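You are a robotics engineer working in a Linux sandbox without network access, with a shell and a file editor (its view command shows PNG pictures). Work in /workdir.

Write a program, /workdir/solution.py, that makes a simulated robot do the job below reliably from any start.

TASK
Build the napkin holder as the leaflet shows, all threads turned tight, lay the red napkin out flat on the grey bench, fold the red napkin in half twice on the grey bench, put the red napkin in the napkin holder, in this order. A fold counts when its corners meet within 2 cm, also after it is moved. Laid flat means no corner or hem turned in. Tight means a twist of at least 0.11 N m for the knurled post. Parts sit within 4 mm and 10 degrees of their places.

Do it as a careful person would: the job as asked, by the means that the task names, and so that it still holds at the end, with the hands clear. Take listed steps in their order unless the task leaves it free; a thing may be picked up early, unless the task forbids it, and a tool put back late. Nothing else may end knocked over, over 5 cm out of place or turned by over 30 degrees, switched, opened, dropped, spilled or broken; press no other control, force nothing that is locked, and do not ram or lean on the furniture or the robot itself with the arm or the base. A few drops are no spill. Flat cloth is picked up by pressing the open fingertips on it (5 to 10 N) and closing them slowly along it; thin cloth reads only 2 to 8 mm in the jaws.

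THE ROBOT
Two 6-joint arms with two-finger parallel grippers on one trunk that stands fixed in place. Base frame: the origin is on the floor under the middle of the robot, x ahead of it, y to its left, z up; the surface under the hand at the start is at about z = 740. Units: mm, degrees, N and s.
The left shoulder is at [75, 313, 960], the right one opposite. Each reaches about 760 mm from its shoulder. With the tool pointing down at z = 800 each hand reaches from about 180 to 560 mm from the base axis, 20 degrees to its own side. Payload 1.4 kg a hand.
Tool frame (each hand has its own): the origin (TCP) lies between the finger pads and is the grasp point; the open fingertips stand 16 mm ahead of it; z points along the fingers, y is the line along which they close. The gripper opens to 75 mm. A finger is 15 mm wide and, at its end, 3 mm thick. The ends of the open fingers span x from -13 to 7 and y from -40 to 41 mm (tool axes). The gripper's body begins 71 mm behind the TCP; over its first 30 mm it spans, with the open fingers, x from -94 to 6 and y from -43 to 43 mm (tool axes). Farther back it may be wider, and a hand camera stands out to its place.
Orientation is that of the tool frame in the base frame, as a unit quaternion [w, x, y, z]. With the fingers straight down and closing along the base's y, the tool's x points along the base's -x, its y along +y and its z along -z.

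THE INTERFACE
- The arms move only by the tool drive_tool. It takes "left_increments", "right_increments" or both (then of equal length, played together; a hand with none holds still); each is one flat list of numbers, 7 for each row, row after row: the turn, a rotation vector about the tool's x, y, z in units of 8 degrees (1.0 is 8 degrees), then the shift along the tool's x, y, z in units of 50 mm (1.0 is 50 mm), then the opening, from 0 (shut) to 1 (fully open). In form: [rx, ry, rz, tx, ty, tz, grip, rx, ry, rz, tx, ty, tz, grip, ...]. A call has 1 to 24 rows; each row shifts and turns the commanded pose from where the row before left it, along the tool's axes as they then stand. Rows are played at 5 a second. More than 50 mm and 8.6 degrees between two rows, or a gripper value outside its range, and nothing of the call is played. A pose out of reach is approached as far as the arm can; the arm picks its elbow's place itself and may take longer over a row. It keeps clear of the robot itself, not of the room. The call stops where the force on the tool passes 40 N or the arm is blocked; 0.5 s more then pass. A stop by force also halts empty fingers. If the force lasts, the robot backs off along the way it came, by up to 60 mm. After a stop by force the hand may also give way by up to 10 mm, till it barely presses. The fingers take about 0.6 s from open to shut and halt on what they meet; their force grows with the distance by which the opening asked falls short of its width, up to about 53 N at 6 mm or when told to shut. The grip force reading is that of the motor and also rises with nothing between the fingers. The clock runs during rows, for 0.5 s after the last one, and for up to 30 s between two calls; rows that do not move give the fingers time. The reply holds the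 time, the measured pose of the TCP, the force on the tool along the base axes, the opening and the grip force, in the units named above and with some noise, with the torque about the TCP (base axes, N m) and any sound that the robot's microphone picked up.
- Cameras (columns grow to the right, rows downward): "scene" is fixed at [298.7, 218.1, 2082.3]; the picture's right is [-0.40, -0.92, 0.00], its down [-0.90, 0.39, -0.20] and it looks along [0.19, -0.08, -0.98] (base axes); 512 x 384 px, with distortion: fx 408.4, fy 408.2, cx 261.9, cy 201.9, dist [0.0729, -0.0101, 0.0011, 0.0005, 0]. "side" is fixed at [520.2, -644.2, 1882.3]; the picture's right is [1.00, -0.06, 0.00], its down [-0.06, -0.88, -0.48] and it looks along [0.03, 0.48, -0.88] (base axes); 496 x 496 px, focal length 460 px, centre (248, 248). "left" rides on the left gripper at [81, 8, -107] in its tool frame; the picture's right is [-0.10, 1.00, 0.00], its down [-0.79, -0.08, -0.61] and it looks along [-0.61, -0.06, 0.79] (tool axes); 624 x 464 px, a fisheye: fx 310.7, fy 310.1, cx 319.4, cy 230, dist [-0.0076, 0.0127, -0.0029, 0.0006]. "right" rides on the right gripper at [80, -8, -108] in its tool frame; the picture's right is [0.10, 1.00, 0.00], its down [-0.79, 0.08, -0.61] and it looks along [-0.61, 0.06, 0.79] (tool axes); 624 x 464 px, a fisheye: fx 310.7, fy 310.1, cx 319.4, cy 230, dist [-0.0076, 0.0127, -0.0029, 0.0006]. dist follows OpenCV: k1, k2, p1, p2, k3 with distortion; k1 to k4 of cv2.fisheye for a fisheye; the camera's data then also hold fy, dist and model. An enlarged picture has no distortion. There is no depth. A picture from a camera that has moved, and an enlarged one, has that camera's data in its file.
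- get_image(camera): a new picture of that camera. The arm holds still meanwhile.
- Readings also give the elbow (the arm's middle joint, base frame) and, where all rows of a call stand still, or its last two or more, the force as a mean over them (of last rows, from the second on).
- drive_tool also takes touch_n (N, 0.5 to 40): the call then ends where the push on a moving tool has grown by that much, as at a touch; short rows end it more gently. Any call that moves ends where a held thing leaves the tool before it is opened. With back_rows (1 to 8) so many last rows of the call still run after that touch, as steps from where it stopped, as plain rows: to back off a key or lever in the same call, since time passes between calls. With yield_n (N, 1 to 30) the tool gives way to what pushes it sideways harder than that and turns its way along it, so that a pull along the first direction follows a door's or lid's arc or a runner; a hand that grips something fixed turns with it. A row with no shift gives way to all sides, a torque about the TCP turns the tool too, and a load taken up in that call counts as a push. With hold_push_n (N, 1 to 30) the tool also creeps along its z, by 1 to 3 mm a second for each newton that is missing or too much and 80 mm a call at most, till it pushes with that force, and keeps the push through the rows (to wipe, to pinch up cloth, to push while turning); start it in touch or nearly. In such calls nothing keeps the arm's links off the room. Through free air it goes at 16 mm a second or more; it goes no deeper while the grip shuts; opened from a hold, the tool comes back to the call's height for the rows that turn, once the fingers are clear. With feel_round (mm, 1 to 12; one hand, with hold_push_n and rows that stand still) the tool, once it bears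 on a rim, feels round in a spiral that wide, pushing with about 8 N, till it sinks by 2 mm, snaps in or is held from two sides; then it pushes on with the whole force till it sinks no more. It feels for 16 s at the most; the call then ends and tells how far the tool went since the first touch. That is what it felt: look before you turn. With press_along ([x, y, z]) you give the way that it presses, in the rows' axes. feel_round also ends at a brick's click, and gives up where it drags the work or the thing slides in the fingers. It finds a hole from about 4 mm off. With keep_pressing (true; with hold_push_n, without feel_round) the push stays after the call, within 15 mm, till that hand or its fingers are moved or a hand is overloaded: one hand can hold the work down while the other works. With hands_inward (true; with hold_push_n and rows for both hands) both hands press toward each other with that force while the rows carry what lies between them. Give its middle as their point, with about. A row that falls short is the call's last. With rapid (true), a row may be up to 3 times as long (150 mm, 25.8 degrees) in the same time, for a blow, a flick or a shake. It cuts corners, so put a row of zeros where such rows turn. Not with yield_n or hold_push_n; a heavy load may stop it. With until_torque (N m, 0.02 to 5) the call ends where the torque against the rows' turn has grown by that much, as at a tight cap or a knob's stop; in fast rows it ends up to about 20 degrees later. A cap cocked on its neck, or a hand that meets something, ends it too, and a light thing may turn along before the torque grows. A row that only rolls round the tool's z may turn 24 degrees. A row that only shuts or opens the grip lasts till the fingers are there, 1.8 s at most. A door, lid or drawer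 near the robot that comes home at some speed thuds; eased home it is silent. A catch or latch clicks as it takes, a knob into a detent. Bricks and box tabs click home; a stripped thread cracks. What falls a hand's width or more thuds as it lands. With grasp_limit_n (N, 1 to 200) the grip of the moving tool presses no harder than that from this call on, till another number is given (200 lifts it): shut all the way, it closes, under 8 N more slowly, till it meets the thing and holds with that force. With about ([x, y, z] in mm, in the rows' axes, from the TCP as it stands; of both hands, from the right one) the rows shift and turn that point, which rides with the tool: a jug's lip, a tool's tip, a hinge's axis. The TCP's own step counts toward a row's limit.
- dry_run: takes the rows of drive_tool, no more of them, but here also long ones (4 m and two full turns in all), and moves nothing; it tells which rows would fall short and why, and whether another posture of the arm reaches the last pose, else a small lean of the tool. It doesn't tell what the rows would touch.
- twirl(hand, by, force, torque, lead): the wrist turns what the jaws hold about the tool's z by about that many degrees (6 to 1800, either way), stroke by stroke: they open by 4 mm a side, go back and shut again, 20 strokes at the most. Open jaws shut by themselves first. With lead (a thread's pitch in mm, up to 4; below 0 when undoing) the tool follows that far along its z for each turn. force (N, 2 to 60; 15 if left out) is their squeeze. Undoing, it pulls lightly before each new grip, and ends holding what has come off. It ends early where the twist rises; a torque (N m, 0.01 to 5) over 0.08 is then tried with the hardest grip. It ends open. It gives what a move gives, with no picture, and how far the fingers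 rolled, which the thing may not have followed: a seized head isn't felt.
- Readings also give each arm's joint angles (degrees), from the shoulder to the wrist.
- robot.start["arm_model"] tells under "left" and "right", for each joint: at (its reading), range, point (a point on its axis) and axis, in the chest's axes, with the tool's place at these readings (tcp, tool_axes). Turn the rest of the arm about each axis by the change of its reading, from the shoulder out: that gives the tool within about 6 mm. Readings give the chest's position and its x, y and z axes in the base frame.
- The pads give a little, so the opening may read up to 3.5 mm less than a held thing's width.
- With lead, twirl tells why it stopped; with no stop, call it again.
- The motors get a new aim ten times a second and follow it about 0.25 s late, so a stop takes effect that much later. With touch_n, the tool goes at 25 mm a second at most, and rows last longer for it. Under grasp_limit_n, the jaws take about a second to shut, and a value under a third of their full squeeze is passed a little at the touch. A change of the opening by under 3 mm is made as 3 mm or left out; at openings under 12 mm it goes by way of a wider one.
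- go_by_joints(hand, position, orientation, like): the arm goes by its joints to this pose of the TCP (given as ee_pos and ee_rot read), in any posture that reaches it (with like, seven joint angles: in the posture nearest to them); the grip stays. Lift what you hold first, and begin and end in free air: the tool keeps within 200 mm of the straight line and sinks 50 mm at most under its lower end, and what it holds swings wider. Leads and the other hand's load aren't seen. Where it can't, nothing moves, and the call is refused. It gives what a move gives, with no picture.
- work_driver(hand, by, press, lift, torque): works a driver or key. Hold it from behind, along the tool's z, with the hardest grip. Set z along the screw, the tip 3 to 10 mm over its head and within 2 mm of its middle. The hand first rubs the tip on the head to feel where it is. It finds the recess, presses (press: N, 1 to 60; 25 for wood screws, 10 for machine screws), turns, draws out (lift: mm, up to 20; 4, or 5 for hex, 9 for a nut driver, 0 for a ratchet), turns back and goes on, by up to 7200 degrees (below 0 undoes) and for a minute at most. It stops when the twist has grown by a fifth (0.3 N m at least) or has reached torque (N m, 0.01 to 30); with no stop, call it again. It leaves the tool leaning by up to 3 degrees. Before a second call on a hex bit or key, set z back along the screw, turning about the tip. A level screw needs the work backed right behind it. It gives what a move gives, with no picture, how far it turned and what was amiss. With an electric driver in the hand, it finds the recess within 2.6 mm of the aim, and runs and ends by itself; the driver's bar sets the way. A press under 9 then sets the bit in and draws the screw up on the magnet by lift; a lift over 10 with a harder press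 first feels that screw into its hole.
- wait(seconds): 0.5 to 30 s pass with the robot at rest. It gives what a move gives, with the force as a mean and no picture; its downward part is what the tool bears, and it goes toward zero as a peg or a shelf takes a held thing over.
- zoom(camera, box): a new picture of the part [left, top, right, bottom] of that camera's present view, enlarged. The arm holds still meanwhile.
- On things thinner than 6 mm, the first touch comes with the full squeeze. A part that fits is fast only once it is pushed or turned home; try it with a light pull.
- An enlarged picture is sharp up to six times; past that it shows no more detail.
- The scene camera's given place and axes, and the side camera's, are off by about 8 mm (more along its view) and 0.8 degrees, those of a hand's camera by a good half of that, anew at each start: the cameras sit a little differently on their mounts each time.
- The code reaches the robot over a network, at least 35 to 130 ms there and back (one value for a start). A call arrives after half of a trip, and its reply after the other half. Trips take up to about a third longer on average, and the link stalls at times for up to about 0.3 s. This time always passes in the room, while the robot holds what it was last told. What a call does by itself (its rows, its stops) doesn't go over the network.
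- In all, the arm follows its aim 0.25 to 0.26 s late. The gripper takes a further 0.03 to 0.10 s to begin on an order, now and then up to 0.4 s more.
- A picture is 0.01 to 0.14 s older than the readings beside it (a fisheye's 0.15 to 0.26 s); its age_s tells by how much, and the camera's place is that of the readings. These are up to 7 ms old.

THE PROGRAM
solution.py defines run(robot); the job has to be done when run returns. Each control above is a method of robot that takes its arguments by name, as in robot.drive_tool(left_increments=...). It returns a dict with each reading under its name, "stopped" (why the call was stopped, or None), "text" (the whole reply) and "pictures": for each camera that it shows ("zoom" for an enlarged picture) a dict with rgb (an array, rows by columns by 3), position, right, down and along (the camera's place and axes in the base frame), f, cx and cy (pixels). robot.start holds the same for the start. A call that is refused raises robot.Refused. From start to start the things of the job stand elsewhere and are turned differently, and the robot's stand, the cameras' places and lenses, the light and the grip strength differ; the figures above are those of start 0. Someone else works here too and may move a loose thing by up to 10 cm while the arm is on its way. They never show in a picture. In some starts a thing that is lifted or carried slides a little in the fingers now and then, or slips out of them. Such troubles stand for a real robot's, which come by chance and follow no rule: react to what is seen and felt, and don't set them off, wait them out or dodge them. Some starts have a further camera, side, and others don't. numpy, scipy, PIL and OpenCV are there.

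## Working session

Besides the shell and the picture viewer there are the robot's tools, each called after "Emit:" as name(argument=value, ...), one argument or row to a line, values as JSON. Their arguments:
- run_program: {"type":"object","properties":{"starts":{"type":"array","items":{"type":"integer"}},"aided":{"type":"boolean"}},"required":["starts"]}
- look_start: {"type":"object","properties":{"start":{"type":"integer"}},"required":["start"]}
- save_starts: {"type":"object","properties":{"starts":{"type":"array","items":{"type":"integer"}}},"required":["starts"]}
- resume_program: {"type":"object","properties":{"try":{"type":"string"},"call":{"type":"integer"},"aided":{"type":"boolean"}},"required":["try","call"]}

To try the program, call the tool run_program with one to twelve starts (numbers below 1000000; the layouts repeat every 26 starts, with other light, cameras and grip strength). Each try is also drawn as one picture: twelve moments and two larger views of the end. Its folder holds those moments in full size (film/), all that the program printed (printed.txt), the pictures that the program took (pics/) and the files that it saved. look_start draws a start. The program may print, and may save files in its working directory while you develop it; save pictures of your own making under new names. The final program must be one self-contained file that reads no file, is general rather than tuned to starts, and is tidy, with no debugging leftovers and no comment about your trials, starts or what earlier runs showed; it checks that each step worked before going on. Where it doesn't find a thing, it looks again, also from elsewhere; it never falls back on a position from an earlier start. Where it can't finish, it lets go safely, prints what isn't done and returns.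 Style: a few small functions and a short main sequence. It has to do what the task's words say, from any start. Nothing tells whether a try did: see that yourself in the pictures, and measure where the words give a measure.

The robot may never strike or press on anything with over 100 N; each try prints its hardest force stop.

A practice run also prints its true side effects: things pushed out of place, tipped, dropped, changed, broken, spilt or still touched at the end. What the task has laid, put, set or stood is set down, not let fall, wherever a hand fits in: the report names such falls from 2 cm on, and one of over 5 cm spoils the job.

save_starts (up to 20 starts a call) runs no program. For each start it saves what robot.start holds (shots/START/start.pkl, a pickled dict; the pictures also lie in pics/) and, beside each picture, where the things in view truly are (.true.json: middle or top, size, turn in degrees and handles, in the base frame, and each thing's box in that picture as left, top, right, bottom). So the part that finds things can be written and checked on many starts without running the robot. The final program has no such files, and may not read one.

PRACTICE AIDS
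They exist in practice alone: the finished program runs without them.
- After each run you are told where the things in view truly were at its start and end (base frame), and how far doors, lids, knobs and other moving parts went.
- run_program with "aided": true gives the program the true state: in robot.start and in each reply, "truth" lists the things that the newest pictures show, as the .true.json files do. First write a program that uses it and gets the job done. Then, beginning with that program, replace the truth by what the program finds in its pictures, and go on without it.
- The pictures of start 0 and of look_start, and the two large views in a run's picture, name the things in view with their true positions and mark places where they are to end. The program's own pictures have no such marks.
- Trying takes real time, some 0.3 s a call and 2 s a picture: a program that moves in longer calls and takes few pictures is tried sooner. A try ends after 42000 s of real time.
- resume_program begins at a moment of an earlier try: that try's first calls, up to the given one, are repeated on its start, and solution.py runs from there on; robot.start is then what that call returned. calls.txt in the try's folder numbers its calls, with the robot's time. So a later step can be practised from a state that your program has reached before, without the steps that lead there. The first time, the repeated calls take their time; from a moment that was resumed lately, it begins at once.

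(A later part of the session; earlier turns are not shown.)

View /workdir/a.png

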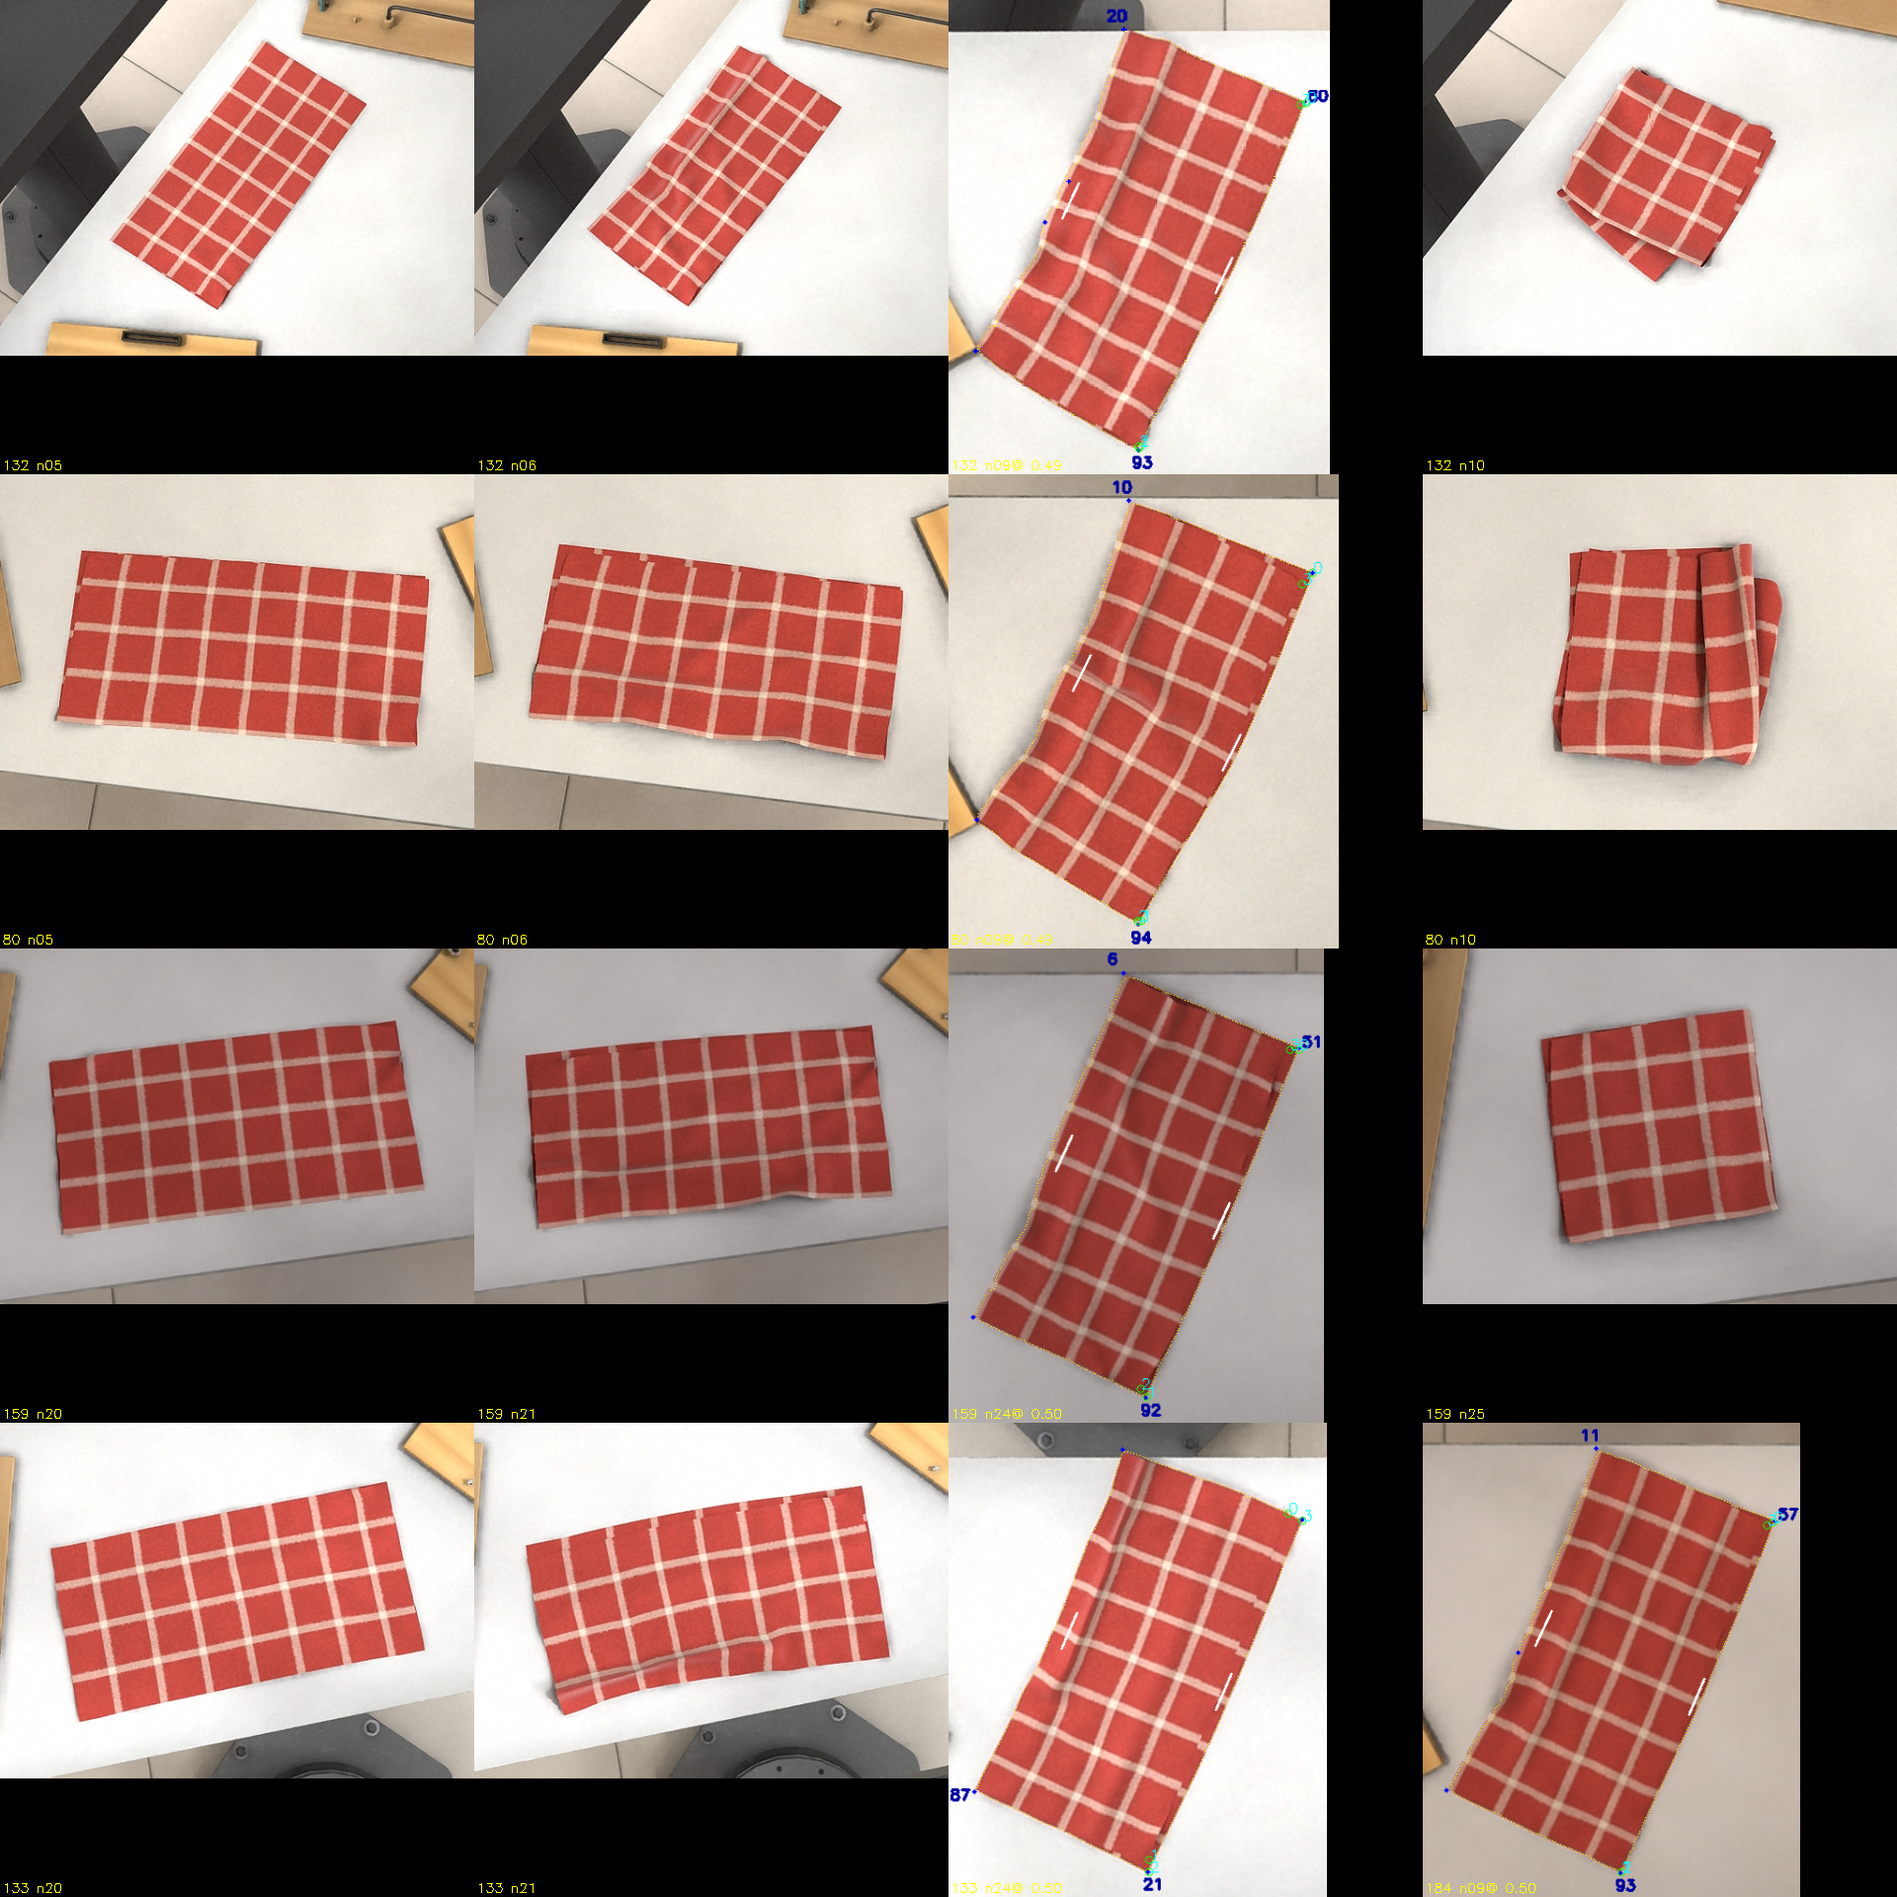

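```bash
cd /workdir
cp -r src src_bak_2000; cat > solution.py <<'E'
import time
def run(robot):
    print(time.strftime('%H:%M:%S'))
    t = time.time()
    while time.time() - t < 8:
        robot.wait(seconds=0.5)
    print(time.strftime('%H:%M:%S'))
    raise SystemError('timing probe only')
E
```

```text
(no output)
```

Emit:
run_program(
  starts=[2],
  aided=true,
)

```text
start 2: the program crashed; ended at 13 s after 12 calls; force stops 0; side effects: none; picture: runs/157_start2/film.png
truly, at the start (base frame, mm): napkin holder middle [501.0, -301.0, 752.0], turned -152.0 degrees; name plate middle [334.0, 392.0, 769.0], turned -69.0 degrees; wire rail middle [491.0, 491.0, 778.0], turned -69.0 degrees; knurled post middle [388.0, 492.0, 757.0], turned -115.0 degrees; wire rail middle [517.0, 426.0, 778.0], turned -69.0 degrees; knurled post middle [673.0, 387.0, 751.0], turned 4.0 degrees; red napkin middle [492.0, 147.0, 760.0], its own corners [[519.0, 202.0, 741.0], [597.0, 111.0, 741.0], [521.0, 47.0, 741.0], [347.0, 227.0, 741.0]], 24% lying open; grey bench top [648.0, 80.0, 740.0], turned -90.0 degrees; napkin holder top [501.0, -301.0, 752.0], turned -152.0 degrees; rail board middle [453.0, 439.0, 755.0], turned -69.0 degrees
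truly, at the end (base frame, mm): napkin holder middle [501.0, -301.0, 752.0], turned -152.0 degrees; name plate middle [334.0, 392.0, 769.0], turned -69.0 degrees; wire rail middle [491.0, 491.0, 778.0], turned -69.0 degrees; knurled post middle [388.0, 492.0, 757.0], turned -115.0 degrees; wire rail middle [517.0, 426.0, 778.0], turned -69.0 degrees; knurled post middle [673.0, 387.0, 751.0], turned 4.0 degrees; red napkin middle [492.0, 147.0, 760.0], its own corners [[519.0, 202.0, 741.0], [597.0, 111.0, 741.0], [521.0, 47.0, 741.0], [347.0, 227.0, 741.0]], 24% lying open; grey bench top [648.0, 80.0, 740.0], turned -90.0 degrees; napkin holder top [501.0, -301.0, 752.0], turned -152.0 degrees; rail board middle [453.0, 439.0, 755.0], turned -69.0 degrees
19:59:09
19:59:18
Traceback (most recent call last):
  File "solution.py", line 8, in run
    raise SystemError('timing probe only')
SystemError: timing probe only
```

Emit:
run_program(
  starts=[3],
  aided=true,
)

```text
start 3: the program crashed; ended at 13 s after 12 calls; force stops 0; side effects: none; picture: runs/158_start3/film.png
truly, at the start (base frame, mm): napkin holder middle [508.0, -368.0, 752.0], turned 42.0 degrees; name plate middle [340.0, 391.0, 769.0], turned -103.0 degrees; wire rail middle [527.0, 383.0, 778.0], turned -103.0 degrees; knurled post middle [647.0, 407.0, 751.0], turned 43.0 degrees; wire rail middle [510.0, 315.0, 778.0], turned -103.0 degrees; knurled post middle [386.0, 378.0, 760.0], turned -58.0 degrees; red napkin middle [506.0, -6.0, 759.0], its own corners [[539.0, 16.0, 741.0], [593.0, -76.0, 742.0], [491.0, -103.0, 741.0], [377.0, 105.0, 741.0]], 24% lying open; grey bench top [648.0, -20.0, 740.0], turned -90.0 degrees; napkin holder top [508.0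, -368.0, 752.0], turned 42.0 degrees; rail board middle [465.0, 361.0, 755.0], turned -103.0 degrees
truly, at the end (base frame, mm): napkin holder middle [508.0, -368.0, 752.0], turned 42.0 degrees; name plate middle [340.0, 391.0, 769.0], turned -103.0 degrees; wire rail middle [527.0, 383.0, 778.0], turned -103.0 degrees; knurled post middle [647.0, 407.0, 751.0], turned 43.0 degrees; wire rail middle [510.0, 315.0, 778.0], turned -103.0 degrees; knurled post middle [386.0, 378.0, 760.0], turned -58.0 degrees; red napkin middle [506.0, -6.0, 759.0], its own corners [[539.0, 16.0, 741.0], [593.0, -76.0, 742.0], [491.0, -103.0, 741.0], [377.0, 105.0, 741.0]], 24% lying open; grey bench top [648.0, -20.0, 740.0], turned -90.0 degrees; napkin holder top [508.0, -368.0, 752.0], turned 42.0 degrees; rail board middle [465.0, 361.0, 755.0], turned -103.0 degrees
19:59:37
19:59:45
Traceback (most recent call last):
  File "solution.py", line 8, in run
    raise SystemError('timing probe only')
SystemError: timing probe only
```

```bash
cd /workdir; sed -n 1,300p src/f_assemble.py
```

```text
# ---------------------------------------------------------------- taking parts and passing them on

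LOOK_BACK = 70.0
RUN_IN = (0.0, 12.0, 30.0, LOOK_BACK)
MEETING_PLACES = box((340, 410), (-50, 30, 110), (870, 920))
ALL_ATTITUDES = attitudes(range(0, 106, 15))
SCREW_SQUEEZE, TIGHT = 36.0, 0.19  # N, and N m


def backed(tools, by):
    return tools @ shift(z=-by)


def seat_margins(room, part, grips):
    """For each turn of a part and each of some grips, the margin of reach and room at its seat."""
    hand, kind = room.rig.right, part.kind
    tools = (room.holder @ part.seat @ kind.turns)[:, None] @ grips
    slack = np.minimum(hand.slack(tools), hand.slack(moved(tools, 45 * Z)))
    gaps = room.clearance(hand, tools, kind.widths[0] + 12, [part], other=False, load=False)
    return np.minimum(slack, 3 * gaps.reshape(slack.shape))


def seating_grips(room, part):
    """The numbers of the grips with which the right hand can seat a part, and how good each is."""
    grips = part.kind.grips[:part.kind.last]
    margins = seat_margins(room, part, grips).max(0)
    numbers = np.flatnonzero(margins > min(4, margins.max() - 6))
    askew = 40 * (1 + grips[:, 2, 2]) + 25 * np.abs(grips[:, 2, 1] - 0.13) + np.abs(grips[:, 1, 3]) / 5
    return numbers, (np.minimum(margins, 8) - askew)[numbers]


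def gaps_beside(kind, grasp, width, numbers):
    """For some grips, the least gap to a hand that holds the part, while the one comes in and the other goes."""
    grips, taken = grasp @ kind.grips[numbers], kind.widths[0]
    moments = [(backed(grips, b), taken + 12, width) for b in RUN_IN] + [(grips, taken, width)]
    moments += [(shift(z=b) @ grips, taken, width + 10) for b in (0, 15, 40)]
    return np.min([ball_gap(place_balls(tools, hand_balls(theirs)), hand_balls(mine)) for tools, theirs, mine in moments], 0)


def plan_meeting(room, giver, part, grasp, width, numbers, merits):
    """The best (score, giver's pose, taker's grip) for passing a part on."""
    taker, kind = room.rig.other(giver), part.kind
    gaps = gaps_beside(kind, grasp, width, numbers)
    wide = gaps > np.clip(gaps.max() - 2, -2, 4)
    numbers, merits = numbers[wide], (merits + np.minimum(gaps, 9) + 0.6 * np.minimum(gaps, 18) - 12)[wide]
    best = (-np.inf, None, None)
    tools = (np.array([pose(p) for p in MEETING_PLACES])[:, None] @ ALL_ATTITUDES).reshape(-1, 4, 4) @ pose(-carry(grasp, kind.middle))
    own = np.minimum(giver.slack(tools), giver.slack(backed(tools, 50)))
    tools, own = tools[own > 7][::2], own[own > 7][::2]
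    theirs = (tools @ grasp)[:, None] @ kind.grips[numbers]
    slack = np.minimum(own[:, None], np.minimum(taker.slack(theirs), taker.slack(backed(theirs, LOOK_BACK))))
    downward = -(theirs @ taker.mount)[..., 2, 2]
    scores = np.where(slack > 4, np.minimum(slack, 14) + merits + 8 * downward + room.whims(slack.shape), -np.inf)
    for i, k in zip(*np.unravel_index(np.argsort(-scores, None)[:400:5], scores.shape)):
        if scores[i, k] <= best[0]:
            break
        mine, look = arm_balls(giver, tools[i], width), backed(theirs[i, k], LOOK_BACK)
        big = mine[mine[:, 3] > 15]
        gap = min(ball_gap(balls[balls[:, 3] > 15], big) for balls in (arm_balls(taker, t, JAW_SPAN) for t in (theirs[i, k], look)))
        gap = min(gap, ball_gap(place_balls(backed(look, 50), hand_balls(JAW_SPAN)), big) - 20)
        gap = min(gap, room.clearance(giver, [tools[i], backed(tools[i], 50)], other=False, load=False).min() - 10,
                  room.clearance(taker, [theirs[i, k], look], JAW_SPAN, [part], other=False).min() - 10)
        middle = carry(tools[i] @ grasp, kind.middle)
        behind = middle + np.outer(np.arange(30, 330, 25), unit(middle - at(look @ taker.mount)))
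        backdrop = min(ball_gap(np.c_[behind, np.zeros(len(behind))], big), *(block.distance(behind).min() for block in TRUNK))
        score = scores[i, k] + min(gap - 12, 0) + 0.3 * min(backdrop - 30, 0)
        if gap > 2 and score > best[0]:
            best = (score, tools[i], numbers[k])
    return best


def pick_margins(room, hand, part, without=()):
    """For each of a part's grips, the margin of reach and room where the part lies, and the opening to come with."""
    kind = part.kind
    tools = part.pose @ kind.grips
    slack = np.minimum(hand.slack(tools) - 2, np.minimum(hand.slack(backed(tools, LOOK_BACK)), hand.slack(moved(tools, 50 * Z))))
    margins, openings = np.full(len(tools), -np.inf), kind.widths + 14
    for width, spare in itertools.product(set(kind.widths), (14, 8)):
        some = np.flatnonzero((kind.widths == width) & (slack > 1) & (tools[:, 2, 2] < -0.3))
        moments = [(0, 0), (0, width)] + [(b, width + (spare if b < LOOK_BACK else 30)) for b in RUN_IN]
        gaps = np.min([room.clearance(hand, backed(tools[some], b), opening, [part, *without], other=False) - 0.1 * b for b, opening in moments], 0)
        margin = np.minimum(np.minimum(0.7 * slack[some], 2 * gaps + 4), 6) - (14 - spare) / 3 - 2 * (kind.depths[some] > 11)
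        openings[some] = np.where(margin > margins[some], width + spare, openings[some])
        margins[some] = np.maximum(margin, margins[some])
    return margins, openings


def choose_pick(room, hand, part, wanted):
    """The best (score, grip, opening) for picking a part up, so that it can go on to one of the wanted grips of the right hand."""
    kind, (numbers, merits) = part.kind, wanted
    margins, openings = pick_margins(room, hand, part)
    scores = np.where(margins > -2 - 2 * room.mishaps, margins - 2 * (part.pose @ kind.grips)[:, 2, 2] + room.whims(len(margins)) / 3, -np.inf)
    if norm(at(hand.aim) - part.middle) < 150:
        scores -= np.array([apart(hand.aim, t) for t in backed(part.pose @ kind.grips, LOOK_BACK)]) @ (1 / 40, 1 / 12)
    best, tried = (-np.inf, None, None), 0
    for n in np.argsort(-scores):
        if scores[n] <= best[0] or tried == 12:
            break
        score = scores[n] - 9 * (hand is room.rig.left or n not in numbers)
        if hand is room.rig.left and gaps_beside(kind, inv(kind.grips[n]), kind.widths[n], numbers).max() > 6:
            tried += 1
            score += np.clip(plan_meeting(room, hand, part, inv(kind.grips[n]), kind.widths[n], numbers, merits)[0] / 4 + 2, 0, 9)
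        if score > best[0]:
            best = (score, n, openings[n])
    return best


def run_in(hand, tool, opening):
    """Go the last of the way to a grip along the fingers."""
    hand.go(backed(tool, 28), opening=opening)
    hand.settle(backed(tool, 28), 1.5, 3)
    hand.go(hand.aim @ shift(z=26), 9)
    hand.settle(tool, 0.8, 4)


def close_on(room, hand, part, number, opening):
    tool, width = part.pose @ part.kind.grips[number], part.kind.widths[number]
    run_in(hand, tool, opening)
    if apart(hand.pose, tool)[0] > 7 or not width - 5 < hand.jaws(0) < width + 3:
        hand.jaws(opening)
        hand.go(backed(tool, LOOK_BACK))
        raise Mishap(f"the {hand.name} hand missed a {part.kind.name}")
    grasp, part.on_board = inv(hand.pose) @ part.pose, False
    hand.part, hand.grip, hand.grasp = part, number, shift(y=-carry(grasp, at(part.kind.grips[number]))[1]) @ grasp


def lift_out(room, hand, part, in_stands):
    """Lift a gripped part, and return the way. One that lies under something is drawn out sideways; one in stands is rocked so as not to jam."""
    ways = [[70 * Z]]
    if abs(part.pose[2, 2]) < 0.6:
        ways += [[5 * Z, 5 * Z + far * turn(Z, a)[:3, 0], 70 * Z + far * turn(Z, a)[:3, 0]] for far in (15, 35, 60) for a in range(0, 360, 30)]

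    def path(way):
        stops = [hand.aim] + [moved(hand.aim, by) for by in way]
        return [p for a, b in zip(stops, stops[1:]) for p in hand.line(b, 9, a)]

    def merit(way):
        poses = np.array(path(way))
        gaps = room.clearance(hand, moved(poses, 3 * Z), hand.width, other=False)
        return np.minimum(gaps - 2.5, 0).sum() + np.minimum(hand.slack(poses), 0).sum() - 0.1 * len(poses)

    poses = [hand.aim] + path(max(ways, key=merit))
    rocking = [moved(hand.aim, 1.8 * i * Z) @ turn(Y, 2.5 * np.sin(i * np.pi / 2)) for i in range(1, 17)]
    hand.follow(rocking + poses[4:] if in_stands else poses[1:])
    return poses


def swung(rail, view):
    """The pose of a held rail, which may have swung round its bar and slid along it between the fingers."""
    light = np.log(cv2.GaussianBlur(view.rgb.astype(np.float32), (0, 0), 1).mean(-1) + 20)
    backdrop, hand = cv2.morphologyEx(light, cv2.MORPH_CLOSE, disc(17)), np.zeros(light.shape, np.uint8)
    for solid in gripper(view.width):
        cv2.fillConvexPoly(hand, cv2.convexHull(np.int32(view.project(carry(view.tool, solid.points)))), 1)
    thin = (np.clip(2 * (backdrop - light), 0, 1) - 0.5) * np.clip(2 * (backdrop - np.median(light[hand > 0])) - 0.7, 0, 1) * (hand == 0)
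    wire = np.concatenate([np.linspace(a, b, int(norm(b - a)), endpoint=False) for a, b in zip(WIRE, WIRE[1:])])

    def changed(swing, slide):
        return rail.pose @ shift(0, slide, 56) @ turn(Y, swing) @ shift(z=-56)

    def merit(change):
        cells = view.project(carry(changed(*change), wire))
        cells = cells[view.inside(cells)]
        column, row = cells[np.unique(cells // 7 @ (1, 1000), return_index=True)[1]].round().astype(int).T
        return thin[row, column].sum() - min(abs(change[0]) / 7, 2.5) - abs(change[1]) / 16

    return changed(*max(itertools.product(range(-135, 136, 3), range(-30, 31, 2)), key=merit))


def check_grasp(room, hand):
    """See how the part sits in the fingers; tells whether that is about as it was taken."""
    part = hand.part
    if hand.width < 1:
        hand.part = None
        raise Mishap(f"a {part.kind.name} slipped out of the {hand.name} hand")
    view, best = hand.picture(), 0.0
    if part.kind is RAIL:
        part.pose = swung(part, view)
        hand.grasp = inv(hand.pose) @ part.pose
    for mm in (2, 7):
        share, found = match(room, part, enlarge(room, view, part, 2 * mm + 3), (mm, 0.5, mm), (3, 2.5 * mm, 3), hand.pose)
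        best = max(best, share)
        if share > 0.62:
            part.pose, hand.grasp = found, inv(hand.pose) @ found
            break
    return best > 0.38


def grounded(room, part, view):
    """A part's pose, slid along the line of sight to the height at which it must lie or stand."""
    resting = room.board @ part.stand if part.on_board else bedded(room, part.kind, part.pose)
    ray = part.middle - at(view.pose)
    return moved(part.pose, ray * np.clip(carry(resting, part.kind.middle)[2] - part.middle[2], -3, 3) / min(ray[2], -0.6 * norm(ray)))


def look_closely(room, part, view):
    """The pose of a part that a hand is about to take; None if it lies elsewhere nearby, where it is then noted."""
    share, board = sight_board(room, view) if part.on_board else (0, None)
    last = part.pose
    for part.pose, mm in ([(board @ part.stand, 6)] if share > 0.7 else []) + [(last, 6), (last, 14)]:
        if measure(room, part, view, (mm, mm, mm / 2), 8):
            return grounded(room, part, view)
    require(not part.on_board and spot(room, part, view, view), f"a {part.kind.name} is not where it was")


def take(room, hand, part, number, opening):
    """Grip a part and lift it; see that it comes up, and that the parts board does not."""
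    in_stands = part.on_board and part.kind is RAIL
    close_on(room, hand, part, number, opening)
    way = lift_out(room, hand, part, in_stands)
    if not check_grasp(room, hand) or (in_stands and sight_board(room, hand.picture())[0] < 0.66):
        hand.follow(way[::-1])
        release(room, hand)
        raise Mishap(f"a {part.kind.name} does not come up as it should")


def pick_up(room, part):
    """Take a loose part with the hand that can best."""
    wanted, seen = seating_grips(room, part), None
    for _ in range(4):
        if seen is None:
            hand = max(room.rig.hands, key=lambda h: choose_pick(room, h, part, wanted)[0] + 1.5 * room.whims(None))
            park(room, room.rig.other(hand))
        score, number, opening = choose_pick(room, hand, part, wanted)
        print("   pick", hand.name, score, number, opening)
        require(number is not None, f"no hand can get at a {part.kind.name}")
        look = backed(part.pose @ part.kind.grips[number], LOOK_BACK)
        if seen is not None and np.all(np.array(apart(look, hand.pose)) < (25, 17)):
            part.pose = seen
            return take(room, hand, part, number, opening)
        travel(room, hand, look, opening + 16)
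        seen = look_closely(room, part, hand.picture())
        if not part.on_board and part.pose[2, 2] < 0.9:
            part.pose = bedded(room, part.kind, part.pose)
    raise Mishap(f"a {part.kind.name} does not lie still")


def first_to_take(room, part):
    """The part itself, or a rail that stands so close over it that the fingers do not get at it."""
    def margin(*without):
        return max(pick_margins(room, hand, part, without)[0].max() for hand in room.rig.hands)

    rails = [p for p in room.parts if p.kind is RAIL and p.on_board and part.kind is POST]
    if rails and (now := margin()) < min(room.mishaps, 4) - 1:
        return max([(now + 3, part)] + [(margin(rail), rail) for rail in rails], key=lambda option: option[0])[1]
    return part


def release(room, hand, spare=10.0):
    hand.part = None
    hand.jaws(hand.width + spare, grasp_limit_n=200)
    hand.go(backed(hand.aim, 45))


def put_down(room, hand):
    """Lay the held part on an open spot of the bench, toward the left hand's side, and see how it has come to lie."""
    part = hand.part
    balls = np.r_[hand_balls(hand.width + 10), place_balls(hand.grasp, part.balls)]
    tools = ATTITUDES.copy()
    tools[:, :2, 3] = -(tools @ hand.grasp @ pose(part.kind.middle))[:, :2, 3]
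    tools[:, 2, 3] = BENCH_Z + 3 - (place_balls(tools, balls) @ [0, 0, 1, -1]).min(1)
    heights = (tools @ hand.grasp @ pose(part.kind.middle))[:, 2, 3]
    spots = box(range(240, 561, 40), range(-440, 481, 40), (0,))
    tools = np.concatenate([moved(tools[heights < heights.min() + 6], spot) for spot in spots[within(spots, room.bench, BENCH_SIZE / 2 - 70)]])
    tools = tools[np.minimum(hand.slack(tools), hand.slack(backed(tools, 45))) > 4]
    points = place_balls(tools @ hand.grasp, part.balls[::3])[..., :3]
    free = np.min([block.distance(points) for block in TRUNK + room.obstacles([part])[len(room.fixtures()):]], (0, 2))
    for tool in tools[np.argsort(norm(tools[:, :2, 3] - (380, 200)) / 12 - np.minimum(free, 55) + room.whims(len(tools)))[:600]]:
        if room.clearance(hand, moved(tool, 12 * Z), hand.width + 10, other=False)[0] > 12:
            park(room, room.rig.other(hand))
            travel(room, hand, moved(tool, 30 * Z))
            hand.settle(tool, 1.5)
            release(room, hand)
            return search(room, part)
    raise Mishap(f"there is no room to put a {part.kind.name} down")


def pass_on(room, part):
    """Give a part from the left hand to the right, in a grip that can seat it."""
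    giver, taker = room.rig.hands
    score, tool, number = plan_meeting(room, giver, part, giver.grasp, giver.width, *seating_grips(room, part))
    print("   meeting", score, number)
    if tool is None:
        return put_down(room, giver)
    park(room, taker)
    travel(room, giver, tool)
    require(check_grasp(room, giver), f"a {part.kind.name} has shifted in the left hand")
    opening = part.kind.widths[number] + 12
    travel(room, taker, backed(part.pose @ part.kind.grips[number], LOOK_BACK), opening + 20)
    giver.part = None
    try:
        if giver.width < 1 or not measure(room, part, taker.picture(), 6, 1.5):
            raise Mishap(f"the right hand does not see the {part.kind.name}")
        close_on(room, taker, part, number, opening)
        if giver.jaws(giver.width + 10) < giver.opening - 4:
            giver.jaws(0)
            release(room, taker)
            raise Mishap("the fingers of the two hands are in each other's way")
    except Mishap:
```

```bash
cd /workdir && cat src/e_parts.py
```

```text
# ---------------------------------------------------------------- the parts

def grips_along(place, width, spins=(0,), leans=(0,), depth=4.0):
    """(Tool pose, width, depth) of grips across a rod or edge that runs along the place's y, `depth` ahead of the TCP."""
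    return [(place @ turn(Y, spin) @ turn(X, lean) @ turn(Z, yaw) @ DOWN @ shift(z=-depth), width, depth)
            for spin in spins for lean in leans for yaw in (90, -90)]


class Kind:
    """A sort of part. Its frame has its foot at the origin and z up as it stands in the holder."""

    def __init__(self, name, solids, hulls, grips, last_grips, turns, rests, mouth):
        self.name, self.solids, self.hulls, self.rests, self.mouth = name, solids, hulls, rests, mouth
        self.look, self.points = solids[0].look, np.concatenate([s.points for s in solids])
        self.middle = (self.points.min(0) + self.points.max(0)) / 2
        self.balls = np.array([[*carry(centre, p), max(radius, 3)] for centre, half, radius in hulls
                               for p in box(*(np.linspace(-h, h, int(h / 6) + 1 + (h > 3)) * (h > 3) for h in half))])
        grips = last_grips + [(grip, width, depth) for grip, width, depth in grips if ball_gap(
            place_balls(grip, hand_balls(width)), self.balls + np.outer(self.balls[:, 3] > width / 2 + 2, (0, 0, 0, 4))) > -1.5]
        self.grips, self.widths, self.depths = (np.array(column) for column in zip(*grips))
        self.last = len(last_grips)
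        self.turns = np.array([turn(Z, a) for a in turns])


def post_kind():
    solids = [Solid(rod((0, 0, 0), (0, 0, 42), 7.8), "dark"), Solid(rod((0, 0, 42), (0, 0, 55.8), 12.3), "dark")]
    hulls = [(shift(z=24), (0, 0, 16), 8), (shift(z=49), (0, 0, 0), 13)]
    spins = range(0, 360, 15)
    grips = [g for z, depth in ((10, 9), (18, 9), (26, 9), (13, 13), (24, 13))
             for g in grips_along(shift(z=z) @ turn(X, 90), 15.6, range(0, 360, 10), (0, 15, -15, 30, -30, 45, -45), depth)]
    grips += grips_along(shift(z=48) @ turn(X, 90), 24.8, spins, (0, -20, 20, -40), 10)
    last = [(shift(z=52) @ turn(Z, a) @ DOWN, 24.8, 0) for a in spins]
    rests = [shift(z=13) @ turn(Y, 85) @ shift(z=-28), shift(z=2), shift(z=58) @ turn(Y, 180)]
    return Kind("post", solids, hulls, grips, last, spins, rests, STUD_TOP - HOLDER_TOP)


def rail_wire():
    bend = np.radians(np.linspace(0, 90, 5))
    half = np.r_[[[0, SOCKET_Y, 0]], np.c_[0 * bend, SOCKET_Y - 14 + 14 * np.cos(bend), 42 + 14 * np.sin(bend)]]
    return np.r_[half, half[::-1] * [1, -1, 1]]


WIRE = rail_wire()


def rail_kind():
    solids = [Solid(rod(a, b, 2.9, 10), "dark") for a, b in zip(WIRE, WIRE[1:])]
    hulls = [(shift(z=56), (0, 76, 0), 3)] + [(shift(y=y, z=27), (0, 0, 24), 3) for y in (-SOCKET_Y, SOCKET_Y)]
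    grips = [g for y in (-52, 52) for g in grips_along(shift(y=y, z=56), 6, (0, 20, -20, 40, -40), (0, 20, -20, 35, -35, 50, -50))]
    grips += [g for y in (-52, 52, -62, 62, -26, 26, 0) for g in grips_along(shift(y=y, z=56), 6, (90, -90, 70, -70, 110, -110), (0, 20, -20, 35, -35), 13)]
    last = grips_along(shift(z=56), 6, (0, 7, -7, 14, -14), (0, 15, -15, 30, -30, 42, -42))
    rests = [shift(z=3) @ turn(Y, 90) @ shift(z=-28)]
    return Kind("rail", solids, hulls, grips, last, (0, 180), rests, SOCKET_TOP - HOLDER_TOP)


def plate_kind():
    solids = [Solid((box((-1, 1), (-34, 34), (1, 39))[:, None] + unit(box(*[(-1, 0, 1)] * 3))).reshape(-1, 3), "teal")]
    hulls = [(shift(z=20), (0, 33, 18), 2)]
    grips = [g for s in (1, -1) for g in grips_along(shift(y=25 * s, z=32), 4, (0,), np.array((0, 15, 30, 45, 60, 75)) * -s, 10)]
    grips += [g for y in (-24, 24) for g in grips_along(shift(y=y, z=20), 40, (90, -90), (0, 15, -15, 30, -30), 14)]
    last = [g for y in (0, 8, -8, 18, -18) for g in grips_along(shift(y=y, z=30), 4, (0,), (0, 15, -15, 30, -30, 45, -45), 6)]
    rests = [shift(z=2) @ turn(Y, 90) @ shift(z=-20)]
    return Kind("name plate", solids, hulls, grips, last, (0, 180), rests, SLOT_TOP - HOLDER_TOP)


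POST, RAIL, PLATE = post_kind(), rail_kind(), plate_kind()


class Part:
    """One part: where it is, its seat in the holder's frame, and its stand, if it has one, in the board's."""

    def __init__(self, kind, seat, stand=None):
        self.kind, self.seat, self.stand, self.balls = kind, seat, stand, kind.balls
        self.pose, self.fast, self.on_board = None, False, stand is not None

    def blocks(self):
        return [Block(self.pose @ centre, half, radius) for centre, half, radius in self.kind.hulls]

    @property
    def middle(self):
        return carry(self.pose, self.kind.middle)


def list_parts(room):
    """The parts in the leaflet's order; rails and plate stand in their places on the board."""
    posts = [Part(POST, shift(x, STUD_Y, HOLDER_TOP)) for x in (-STUD_X, STUD_X)]
    rails = [Part(RAIL, shift(s * SOCKET_X, 0, HOLDER_TOP), shift(35 * s, 59, BOARD_TOP)) for s in (1, -1)]
    plate = Part(PLATE, shift(0, SLOT_Y, HOLDER_TOP) @ turn(Z, 90), shift(0, -128, BOARD_TOP) @ turn(Z, 90))
    room.parts = posts + rails + [plate]
    place_board(room, room.board)


# ---------------------------------------------------------------- finding the parts and what else is on the bench

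def shaded(plan, view, balls):
    """The cells of a plan that balls hide from the camera."""
    mask, camera = np.zeros(plan.seen.shape, np.uint8), at(view.pose)
    for ball in balls[balls[:, 2] < camera[2] - 30]:
        scale = (plan.points[0, 0, 2] - camera[2]) / (ball[2] - camera[2])
        row, column = plan.cells(camera + (ball[:3] - camera) * scale)
        cv2.circle(mask, (int(column), int(row)), int((ball[3] * 1.15 + 3) * scale / plan.cell), 1, -1)
    return mask > 0


def bench_plan(room, view, z, cell):
    """A plan of the bench top, in which what the arms hide counts as unseen."""
    corners = carry(room.bench, box(*np.outer(BENCH_SIZE / 2, (-1, 1)), (0,)))
    shown = view.on_level(box((0, view.size[0] - 1), (0, view.size[1] - 1), (0,))[:, :2], z) if view.hand is None else corners
    plan = Plan(view, z, np.maximum(corners.min(0), shown.min(0)), np.minimum(corners.max(0), shown.max(0)), cell)
    arms = np.concatenate([arm_balls(hand, hand.pose) for hand in room.rig.hands if hand is not view.hand])
    plan.seen &= within(plan.points, room.bench, BENCH_SIZE / 2 - 4) & ~shaded(plan, view, arms)
    return plan


def disc(radius):
    return cv2.getStructuringElement(cv2.MORPH_ELLIPSE, (2 * int(radius) + 1,) * 2)


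def heap_blocks(plan, mask, height):
    """Boxes round the large patches of a mask."""
    mask = cv2.morphologyEx(cv2.morphologyEx(np.uint8(mask), cv2.MORPH_CLOSE, disc(16 / plan.cell)), cv2.MORPH_OPEN, disc(20 / plan.cell))
    blocks = []
    for contour in cv2.findContours(mask, cv2.RETR_EXTERNAL, cv2.CHAIN_APPROX_SIMPLE)[0]:
        if cv2.contourArea(contour) * plan.cell ** 2 > 6000:
            middle, size, angle = cv2.minAreaRect(np.float32(plan.place(contour[:, 0, ::-1])))
            blocks.append(Block(flat_pose(*middle, angle), (*(np.array(size) / 2 - 25), height - 30), 30))
    return blocks


def find_clutter(room):
    """Note the napkin's heap and whatever else stands on the bench as obstacles."""
    plan = bench_plan(room, room.rig.overview(), BENCH_Z, 5.0)
    room.grey = np.median(plan.logs[plan.seen], 0)
    red, yellow, light = bench_colours(plan, room.bench)
    rough = ndimage.maximum_filter(light, 3) - ndimage.minimum_filter(light, 3)
    free = ndimage.binary_erosion(plan.seen, iterations=4) & ~within(plan.points, room.holder, HOLDER_HALF + 15)
    free &= ~within(plan.points, room.board, BOARD_HALF + 15)
    napkin, teal = free & (red > 0.3) & (red > 1.8 * yellow), free & (red < -0.2)
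    others = free & ((np.hypot(red, yellow) > 0.2) | (rough > 0.22)) & ~ndimage.binary_dilation(napkin | teal, iterations=5)
    room.heap = heap_blocks(plan, napkin, 34)
    room.clutter = heap_blocks(plan, teal, 90) + heap_blocks(plan, others, 280)


def template(kind, lying, ray, cell):
    """Weights that are positive on a part's outline as seen along a ray, and negative just round it."""
    span = int((np.ptp(kind.points, axis=0).max() / 2 + 30) / cell)
    mask = np.zeros((2 * span + 1,) * 2, np.uint8)
    for solid in kind.solids:
        points = carry(lying, solid.points)
        flat = points[:, :2] - np.outer(points[:, 2] - 10, ray[:2] / ray[2])
        cv2.fillConvexPoly(mask, cv2.convexHull(np.int32(16 * (flat[:, ::-1] / cell + span))), 1, shift=4)
    band = cv2.dilate(mask, disc(7 / cell)) - mask
    return np.float32(mask / mask.sum() - band / band.sum())


def likeness(room, plan, look):
    """For each cell of a plan, from 0 to 1, how much it looks like a teal or a dark grey thing."""
    logs = plan.logs - room.grey
    red, yellow = logs[..., 0] - logs[..., 1], logs[..., 1] - logs[..., 2]
    if look == "teal":
        return np.clip(-red / 0.25, 0, 1)
    dark = np.clip(-3 * logs.mean(-1) - 1.3, 0, 1) * np.clip(2.2 - 8 * np.hypot(red, yellow), 0, 1)
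    return cv2.morphologyEx(np.float32(dark), cv2.MORPH_CLOSE, disc(3 / plan.cell))


def spots(room, part, view):
    """The likeliest poses of a part that lies loose in a picture, and how well each fits."""
    kind, plan = part.kind, bench_plan(room, view, BENCH_Z + 12, 1.5)
    known = [place_balls(p.pose, p.balls) for p in room.parts if p is not part and p.pose is not None and p.kind.look == kind.look]
    known.append(place_balls(room.holder, np.c_[SLOT_MARK, np.full(len(SLOT_MARK), 10)]))
    known += [place_balls(view.tool, hand_balls(view.width))] if view.hand else []
    score = np.float32(np.where(shaded(plan, view, np.concatenate(known)), 0.3, likeness(room, plan, kind.look)) * plan.seen)
    ways = [(turn(Z, yaw) @ rest, 0.7 if i else 1) for i, rest in enumerate(kind.rests) for yaw in range(0, 1 if i else 360, 6)]
    ray = unit(plan.points[plan.seen].mean(0) - at(view.pose))
    best, which = np.zeros(score.shape), np.zeros(score.shape, int)
    for i, (lying, weight) in enumerate(ways):
        fits = weight * cv2.filter2D(score, -1, template(kind, lying, ray, plan.cell), borderType=cv2.BORDER_CONSTANT)
        best, which = np.maximum(best, fits), np.where(fits > best, i, which)
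    found = []
    for cell in sorted(map(tuple, np.argwhere((best == ndimage.maximum_filter(best, 21)) & (best > 0.3))), key=lambda cell: -best[cell])[:3]:
        guess = flat_pose(*plan.place(cell), 0) @ ways[which[cell]][0]
        rise = carry(bedded(room, kind, guess), kind.middle)[2] - carry(guess, kind.middle)[2]
        found.append((best[cell], bedded(room, kind, moved(guess, rise * ray / ray[2]))))
    return found


def bedded(room, kind, where):
    """The pose near a given one in which a loose part rests on the bench and the boards."""
    skin = np.concatenate([np.linspace(*np.split(s.points, 2), 12) for s in kind.solids]).reshape(-1, 3)
    middle, axis = carry(where, kind.middle), np.cross(where[:3, 2], Z)
    best = (np.inf, None)
    for angle in range(-24, 25) if norm(axis) > 0.5 else [0]:
        tilted = pose(middle) @ turn(axis, angle) @ pose(-middle) @ where
        points = carry(tilted, skin)
        floor = BENCH_Z + BOARD_TOP * within(points, room.board, BOARD_HALF) + HOLDER_TOP * within(points, room.holder, HOLDER_HALF)
        lift = (floor - points[:, 2]).max()
        if lift < best[0]:
            best = (lift, moved(tilted, lift * Z))
    return best[1]


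def screens(room, view, camera, but):
    """What may hide a part from a camera: the hands, the boards' fittings and the other parts."""
    out = [([room.holder], HOLDER[1:]), ([room.board], BOARD[1:])] + own_hand(view, camera)
    out += [([hand.pose], gripper(hand.width)) for hand in room.rig.hands if view.hand and hand is not view.hand]
    out += [([p.pose], p.kind.solids) for p in room.parts if p is not but and p.pose is not None]
    far = norm(but.middle - at(view.pose)) + 20
    return [(chain, [s for s in solids if norm(carry(resolve(chain), s.points) - at(view.pose)).min() < far]) for chain, solids in out]


def outskirts(part, margin):
    return carry(part.pose, part.kind.points + margin * np.sign(part.kind.points - part.kind.middle))


def enlarge(room, view, part, margin):
    return room.rig.zoom(view, outskirts(part, margin), 104 if view.hand else 86)


def match(room, part, near, mm, degrees, axes=np.eye(4)):
    """How well a picture shows a part near its pose, which is doubtful by so much along and about the axes; and the pose that fits best."""
    middle, chance = pose(part.middle, axes), np.random.default_rng(0)
    camera = [near.tool, near.hand.mount] if near.hand else [near.pose]
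    hiding, reach = screens(room, near, camera, part), 2 * np.max(mm) * near.focal[0] / norm(part.middle - at(near.pose))
    whole = len(Sight(near, camera, [part.pose], part.kind.solids).contour(4.0)[0])
    best = (0.0, part.pose)
    for attempt in range(8):
        guess = Unknown(middle, mm, degrees)
        guess.step = chance.normal(0, 0.6 * (attempt > 1), 6)
        sight = Sight(near, camera, [guess, inv(middle) @ part.pose], part.kind.solids, hiding)
        share = fit([sight], [guess], np.geomspace(np.clip(reach / (3 if attempt else 1), 6, 90), 2, 10))
        share *= min(1, sight.expected / max(40, 0.2 * whole))
        if share > best[0]:
            best, _t = (share, resolve(sight.body)), sight
        if best[0] > 0.8 or (attempt > 1 and best[0] < 0.3):
            break
    trace(_t if best[0] else sight, f"{part.kind.name} {best[0]:.2f} a{attempt}")
    return best


def measure(room, part, view, mm, degrees, axes=np.eye(4), least=0.62):
    """Correct a part's pose from a picture; tells whether it was seen."""
    share, found = match(room, part, enlarge(room, view, part, 2 * np.max(mm) + 3), mm, degrees, axes)
    if share > least:
        part.pose = found
        print("      ", truth_of(room, part))
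    return share > least


def sight_board(room, view):
    """How well a hand's camera shows the parts board about where it lay, and the pose that fits best."""
    camera, board = [view.tool, view.hand.mount], Unknown(room.board, (9, 9, 4), (1.5, 1.5, 2.5))
    sight = Sight(view, camera, [board], BOARD, own_hand(view, camera) + [([board, p.stand], p.kind.solids) for p in room.parts if p.on_board])
    share = fit([sight], [board], WIDE_SEARCH)
    trace(sight, f"board {share:.2f}")
    return share, board.value


def right_way_up(view, plate):
    """Of the two poses that fit a name plate's outline, the one with the pale lettering in its upper half."""
    lettering = box((0,), np.linspace(-24, 24, 25), np.linspace(23, 30, 6))
    return min((plate, plate @ shift(z=40) @ turn(X, 180)), key=lambda t: sample(tone(view, "teal"), view.project(carry(t, lettering))[None]).mean())


def spot(room, part, view, whole):
    """Look for a loose part in a picture, which is all or a piece of the whole; tells whether it was seen."""
    last, best = part.pose, (1.1, None)
    for likely, part.pose in spots(room, part, view):
        near = enlarge(room, whole, part, 13)
        share, found = match(room, part, near, (2, 2, 2), (5, 5, 6))
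        found = found if share > 0.62 else part.pose
        found = right_way_up(near, found) if part.kind is PLATE else found
        best = max(best, (likely + share, bedded(room, part.kind, found)), key=lambda option: option[0])
        if best[0] > 1.3:
            break
    part.pose = last if best[1] is None else best[1]
    return best[1] is not None


def search(room, part):
    """Find a loose part: first round where it was, then all over the bench, last with the hands' cameras."""
    rig, last = room.rig, room.board if part.pose is None else part.pose
    park(room, *rig.hands)
    places = [room.board @ part.stand, room.holder @ part.seat] if part.stand is not None else []
    for place in places:
        part.pose, part.on_board = place, place is places[0]
        if measure(room, part, rig.overview(), (4, 4, 1), (2, 2, 3), least=0.3 if part.kind is PLATE else 0.62):
            part.pose = place
            return
    part.pose = None
    for by_hand, centre in itertools.product((False, True), [at(last), *carry(room.bench, box((-200, 160), (380, 0, -380), (0,)))]):
        if by_hand:
            view = whole = look_at(room, rig.left if centre[1] > 0 else rig.right, centre * [1, 1, 0] + BENCH_Z * Z, 330)
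        else:
            whole = rig.overview()
            view = rig.zoom(whole, centre * [1, 1, 0] + box((-250, 250), (-250, 250), (BENCH_Z,)))
        if spot(room, part, view, whole):
            return
    part.pose = last
    raise Mishap(f"a {part.kind.name} is nowhere to be seen")


def place_holder(room, seen):
    room.holder = flat_pose(*at(seen)[:2], heading(seen[:3, 0]))
    for part in room.parts:
        if part.fast:
            part.pose = room.holder @ part.seat


def place_board(room, board):
    room.board = board
    for part in room.parts:
        if part.on_board:
            part.pose = board @ part.stand


def relocate_boards(room):
    holder, board = find_boards(room)
    if np.any(np.array(apart(holder, room.holder)) > (8, 2)):
        place_holder(room, holder)
    if np.any(np.array(apart(board, room.board)) > (8, 2.5)):
        place_board(room, board)


def relocate(room):
    """Look anew at the whole bench, where things may have been moved."""
    relocate_boards(room)
    park(room, *room.rig.hands)
    find_clutter(room)
```

```bash
cd /workdir && cat runs/154_start40/story.txt; grep -n -B14 -m2 "not where" runs/154_start40/log.txt | cut -c1-200 | tail -40; echo; cat runs/154_start45/story.txt; grep -n -B14 -m1 "nowhere" runs/154_start45/log.txt | cut -c1-200
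```

```text
drag [a rail is not where it was] [no hand can get at a rail] [a rail is not where it was] [a rail is not where it was] [a rail is not where it was] [a rail is not where it was] [a rail is not where it was] [a rail is not where it was] [a rail is not where it was] [a rail is not where it was] [a rail is not where it was] END | 25min
81-   push post 0 [ 0.3 -0.4  3.6 -0.2  0.1  0.2] [-0.1 -0.7  4.3] 5.1 err [ 1.5 -6.8  0. ] tilt 0/0
82-   stroke 165.0 0.99 0.07 [0.8 1.  0.2]
83-   stroke 336.98051560927615 0.62 0.02 [ 0.4  0.9 -2. ]
84-   stroke 509.0334550353873 0.66 0.03 [1.1 0.9 1. ]
85-   stroke 681.3243358227128 0.5 0.07 [0.6 0.4 0.4]
86-   stroke 853.2995704265569 0.62 0.02 [ 1.3  0.5 -0.6]
87-   stroke 1025.4331333556963 0.65 0.11 [ 1.1  0.7 -1.1]
88-   [317 stopped] stopped in row 9 (right hand): the torque grew by the amount asked; the commanded pose is now the measured one
89-   stroke 1099.7734619205376 2.46 0.35 [ 0.2  0.6 -0.3]
90-   pick left 7.532088938966731 118 20
91-   t46 board 1.00
92-   t47 rail 0.46 a7
93-   t48 rail 0.47 a7
94-   t49 rail 0.50 a7
95:STORY [a rail is not where it was]
96:Trying again: a rail is not where it was.

[a post is nowhere to be seen] [a post is nowhere to be seen] [a post is nowhere to be seen] [a post is nowhere to be seen] END | 10min
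45-   t42 post 0.00 a2
46-   t43 post 0.00 a2
47-   t44 post 0.08 a2
48-   t45 post 0.00 a2
49-   t46 post 0.00 a2
50-   t47 post 0.00 a2
51-   t48 post 0.01 a2
52-   t49 post 0.00 a2
53-   t50 post 0.03 a2
54-   t51 post 0.01 a2
55-   t52 post 0.00 a2
56-   t53 post 0.00 a2
57-   t54 post 0.00 a2
58-   t55 post 0.00 a2
59:STORY [a post is nowhere to be seen]
```

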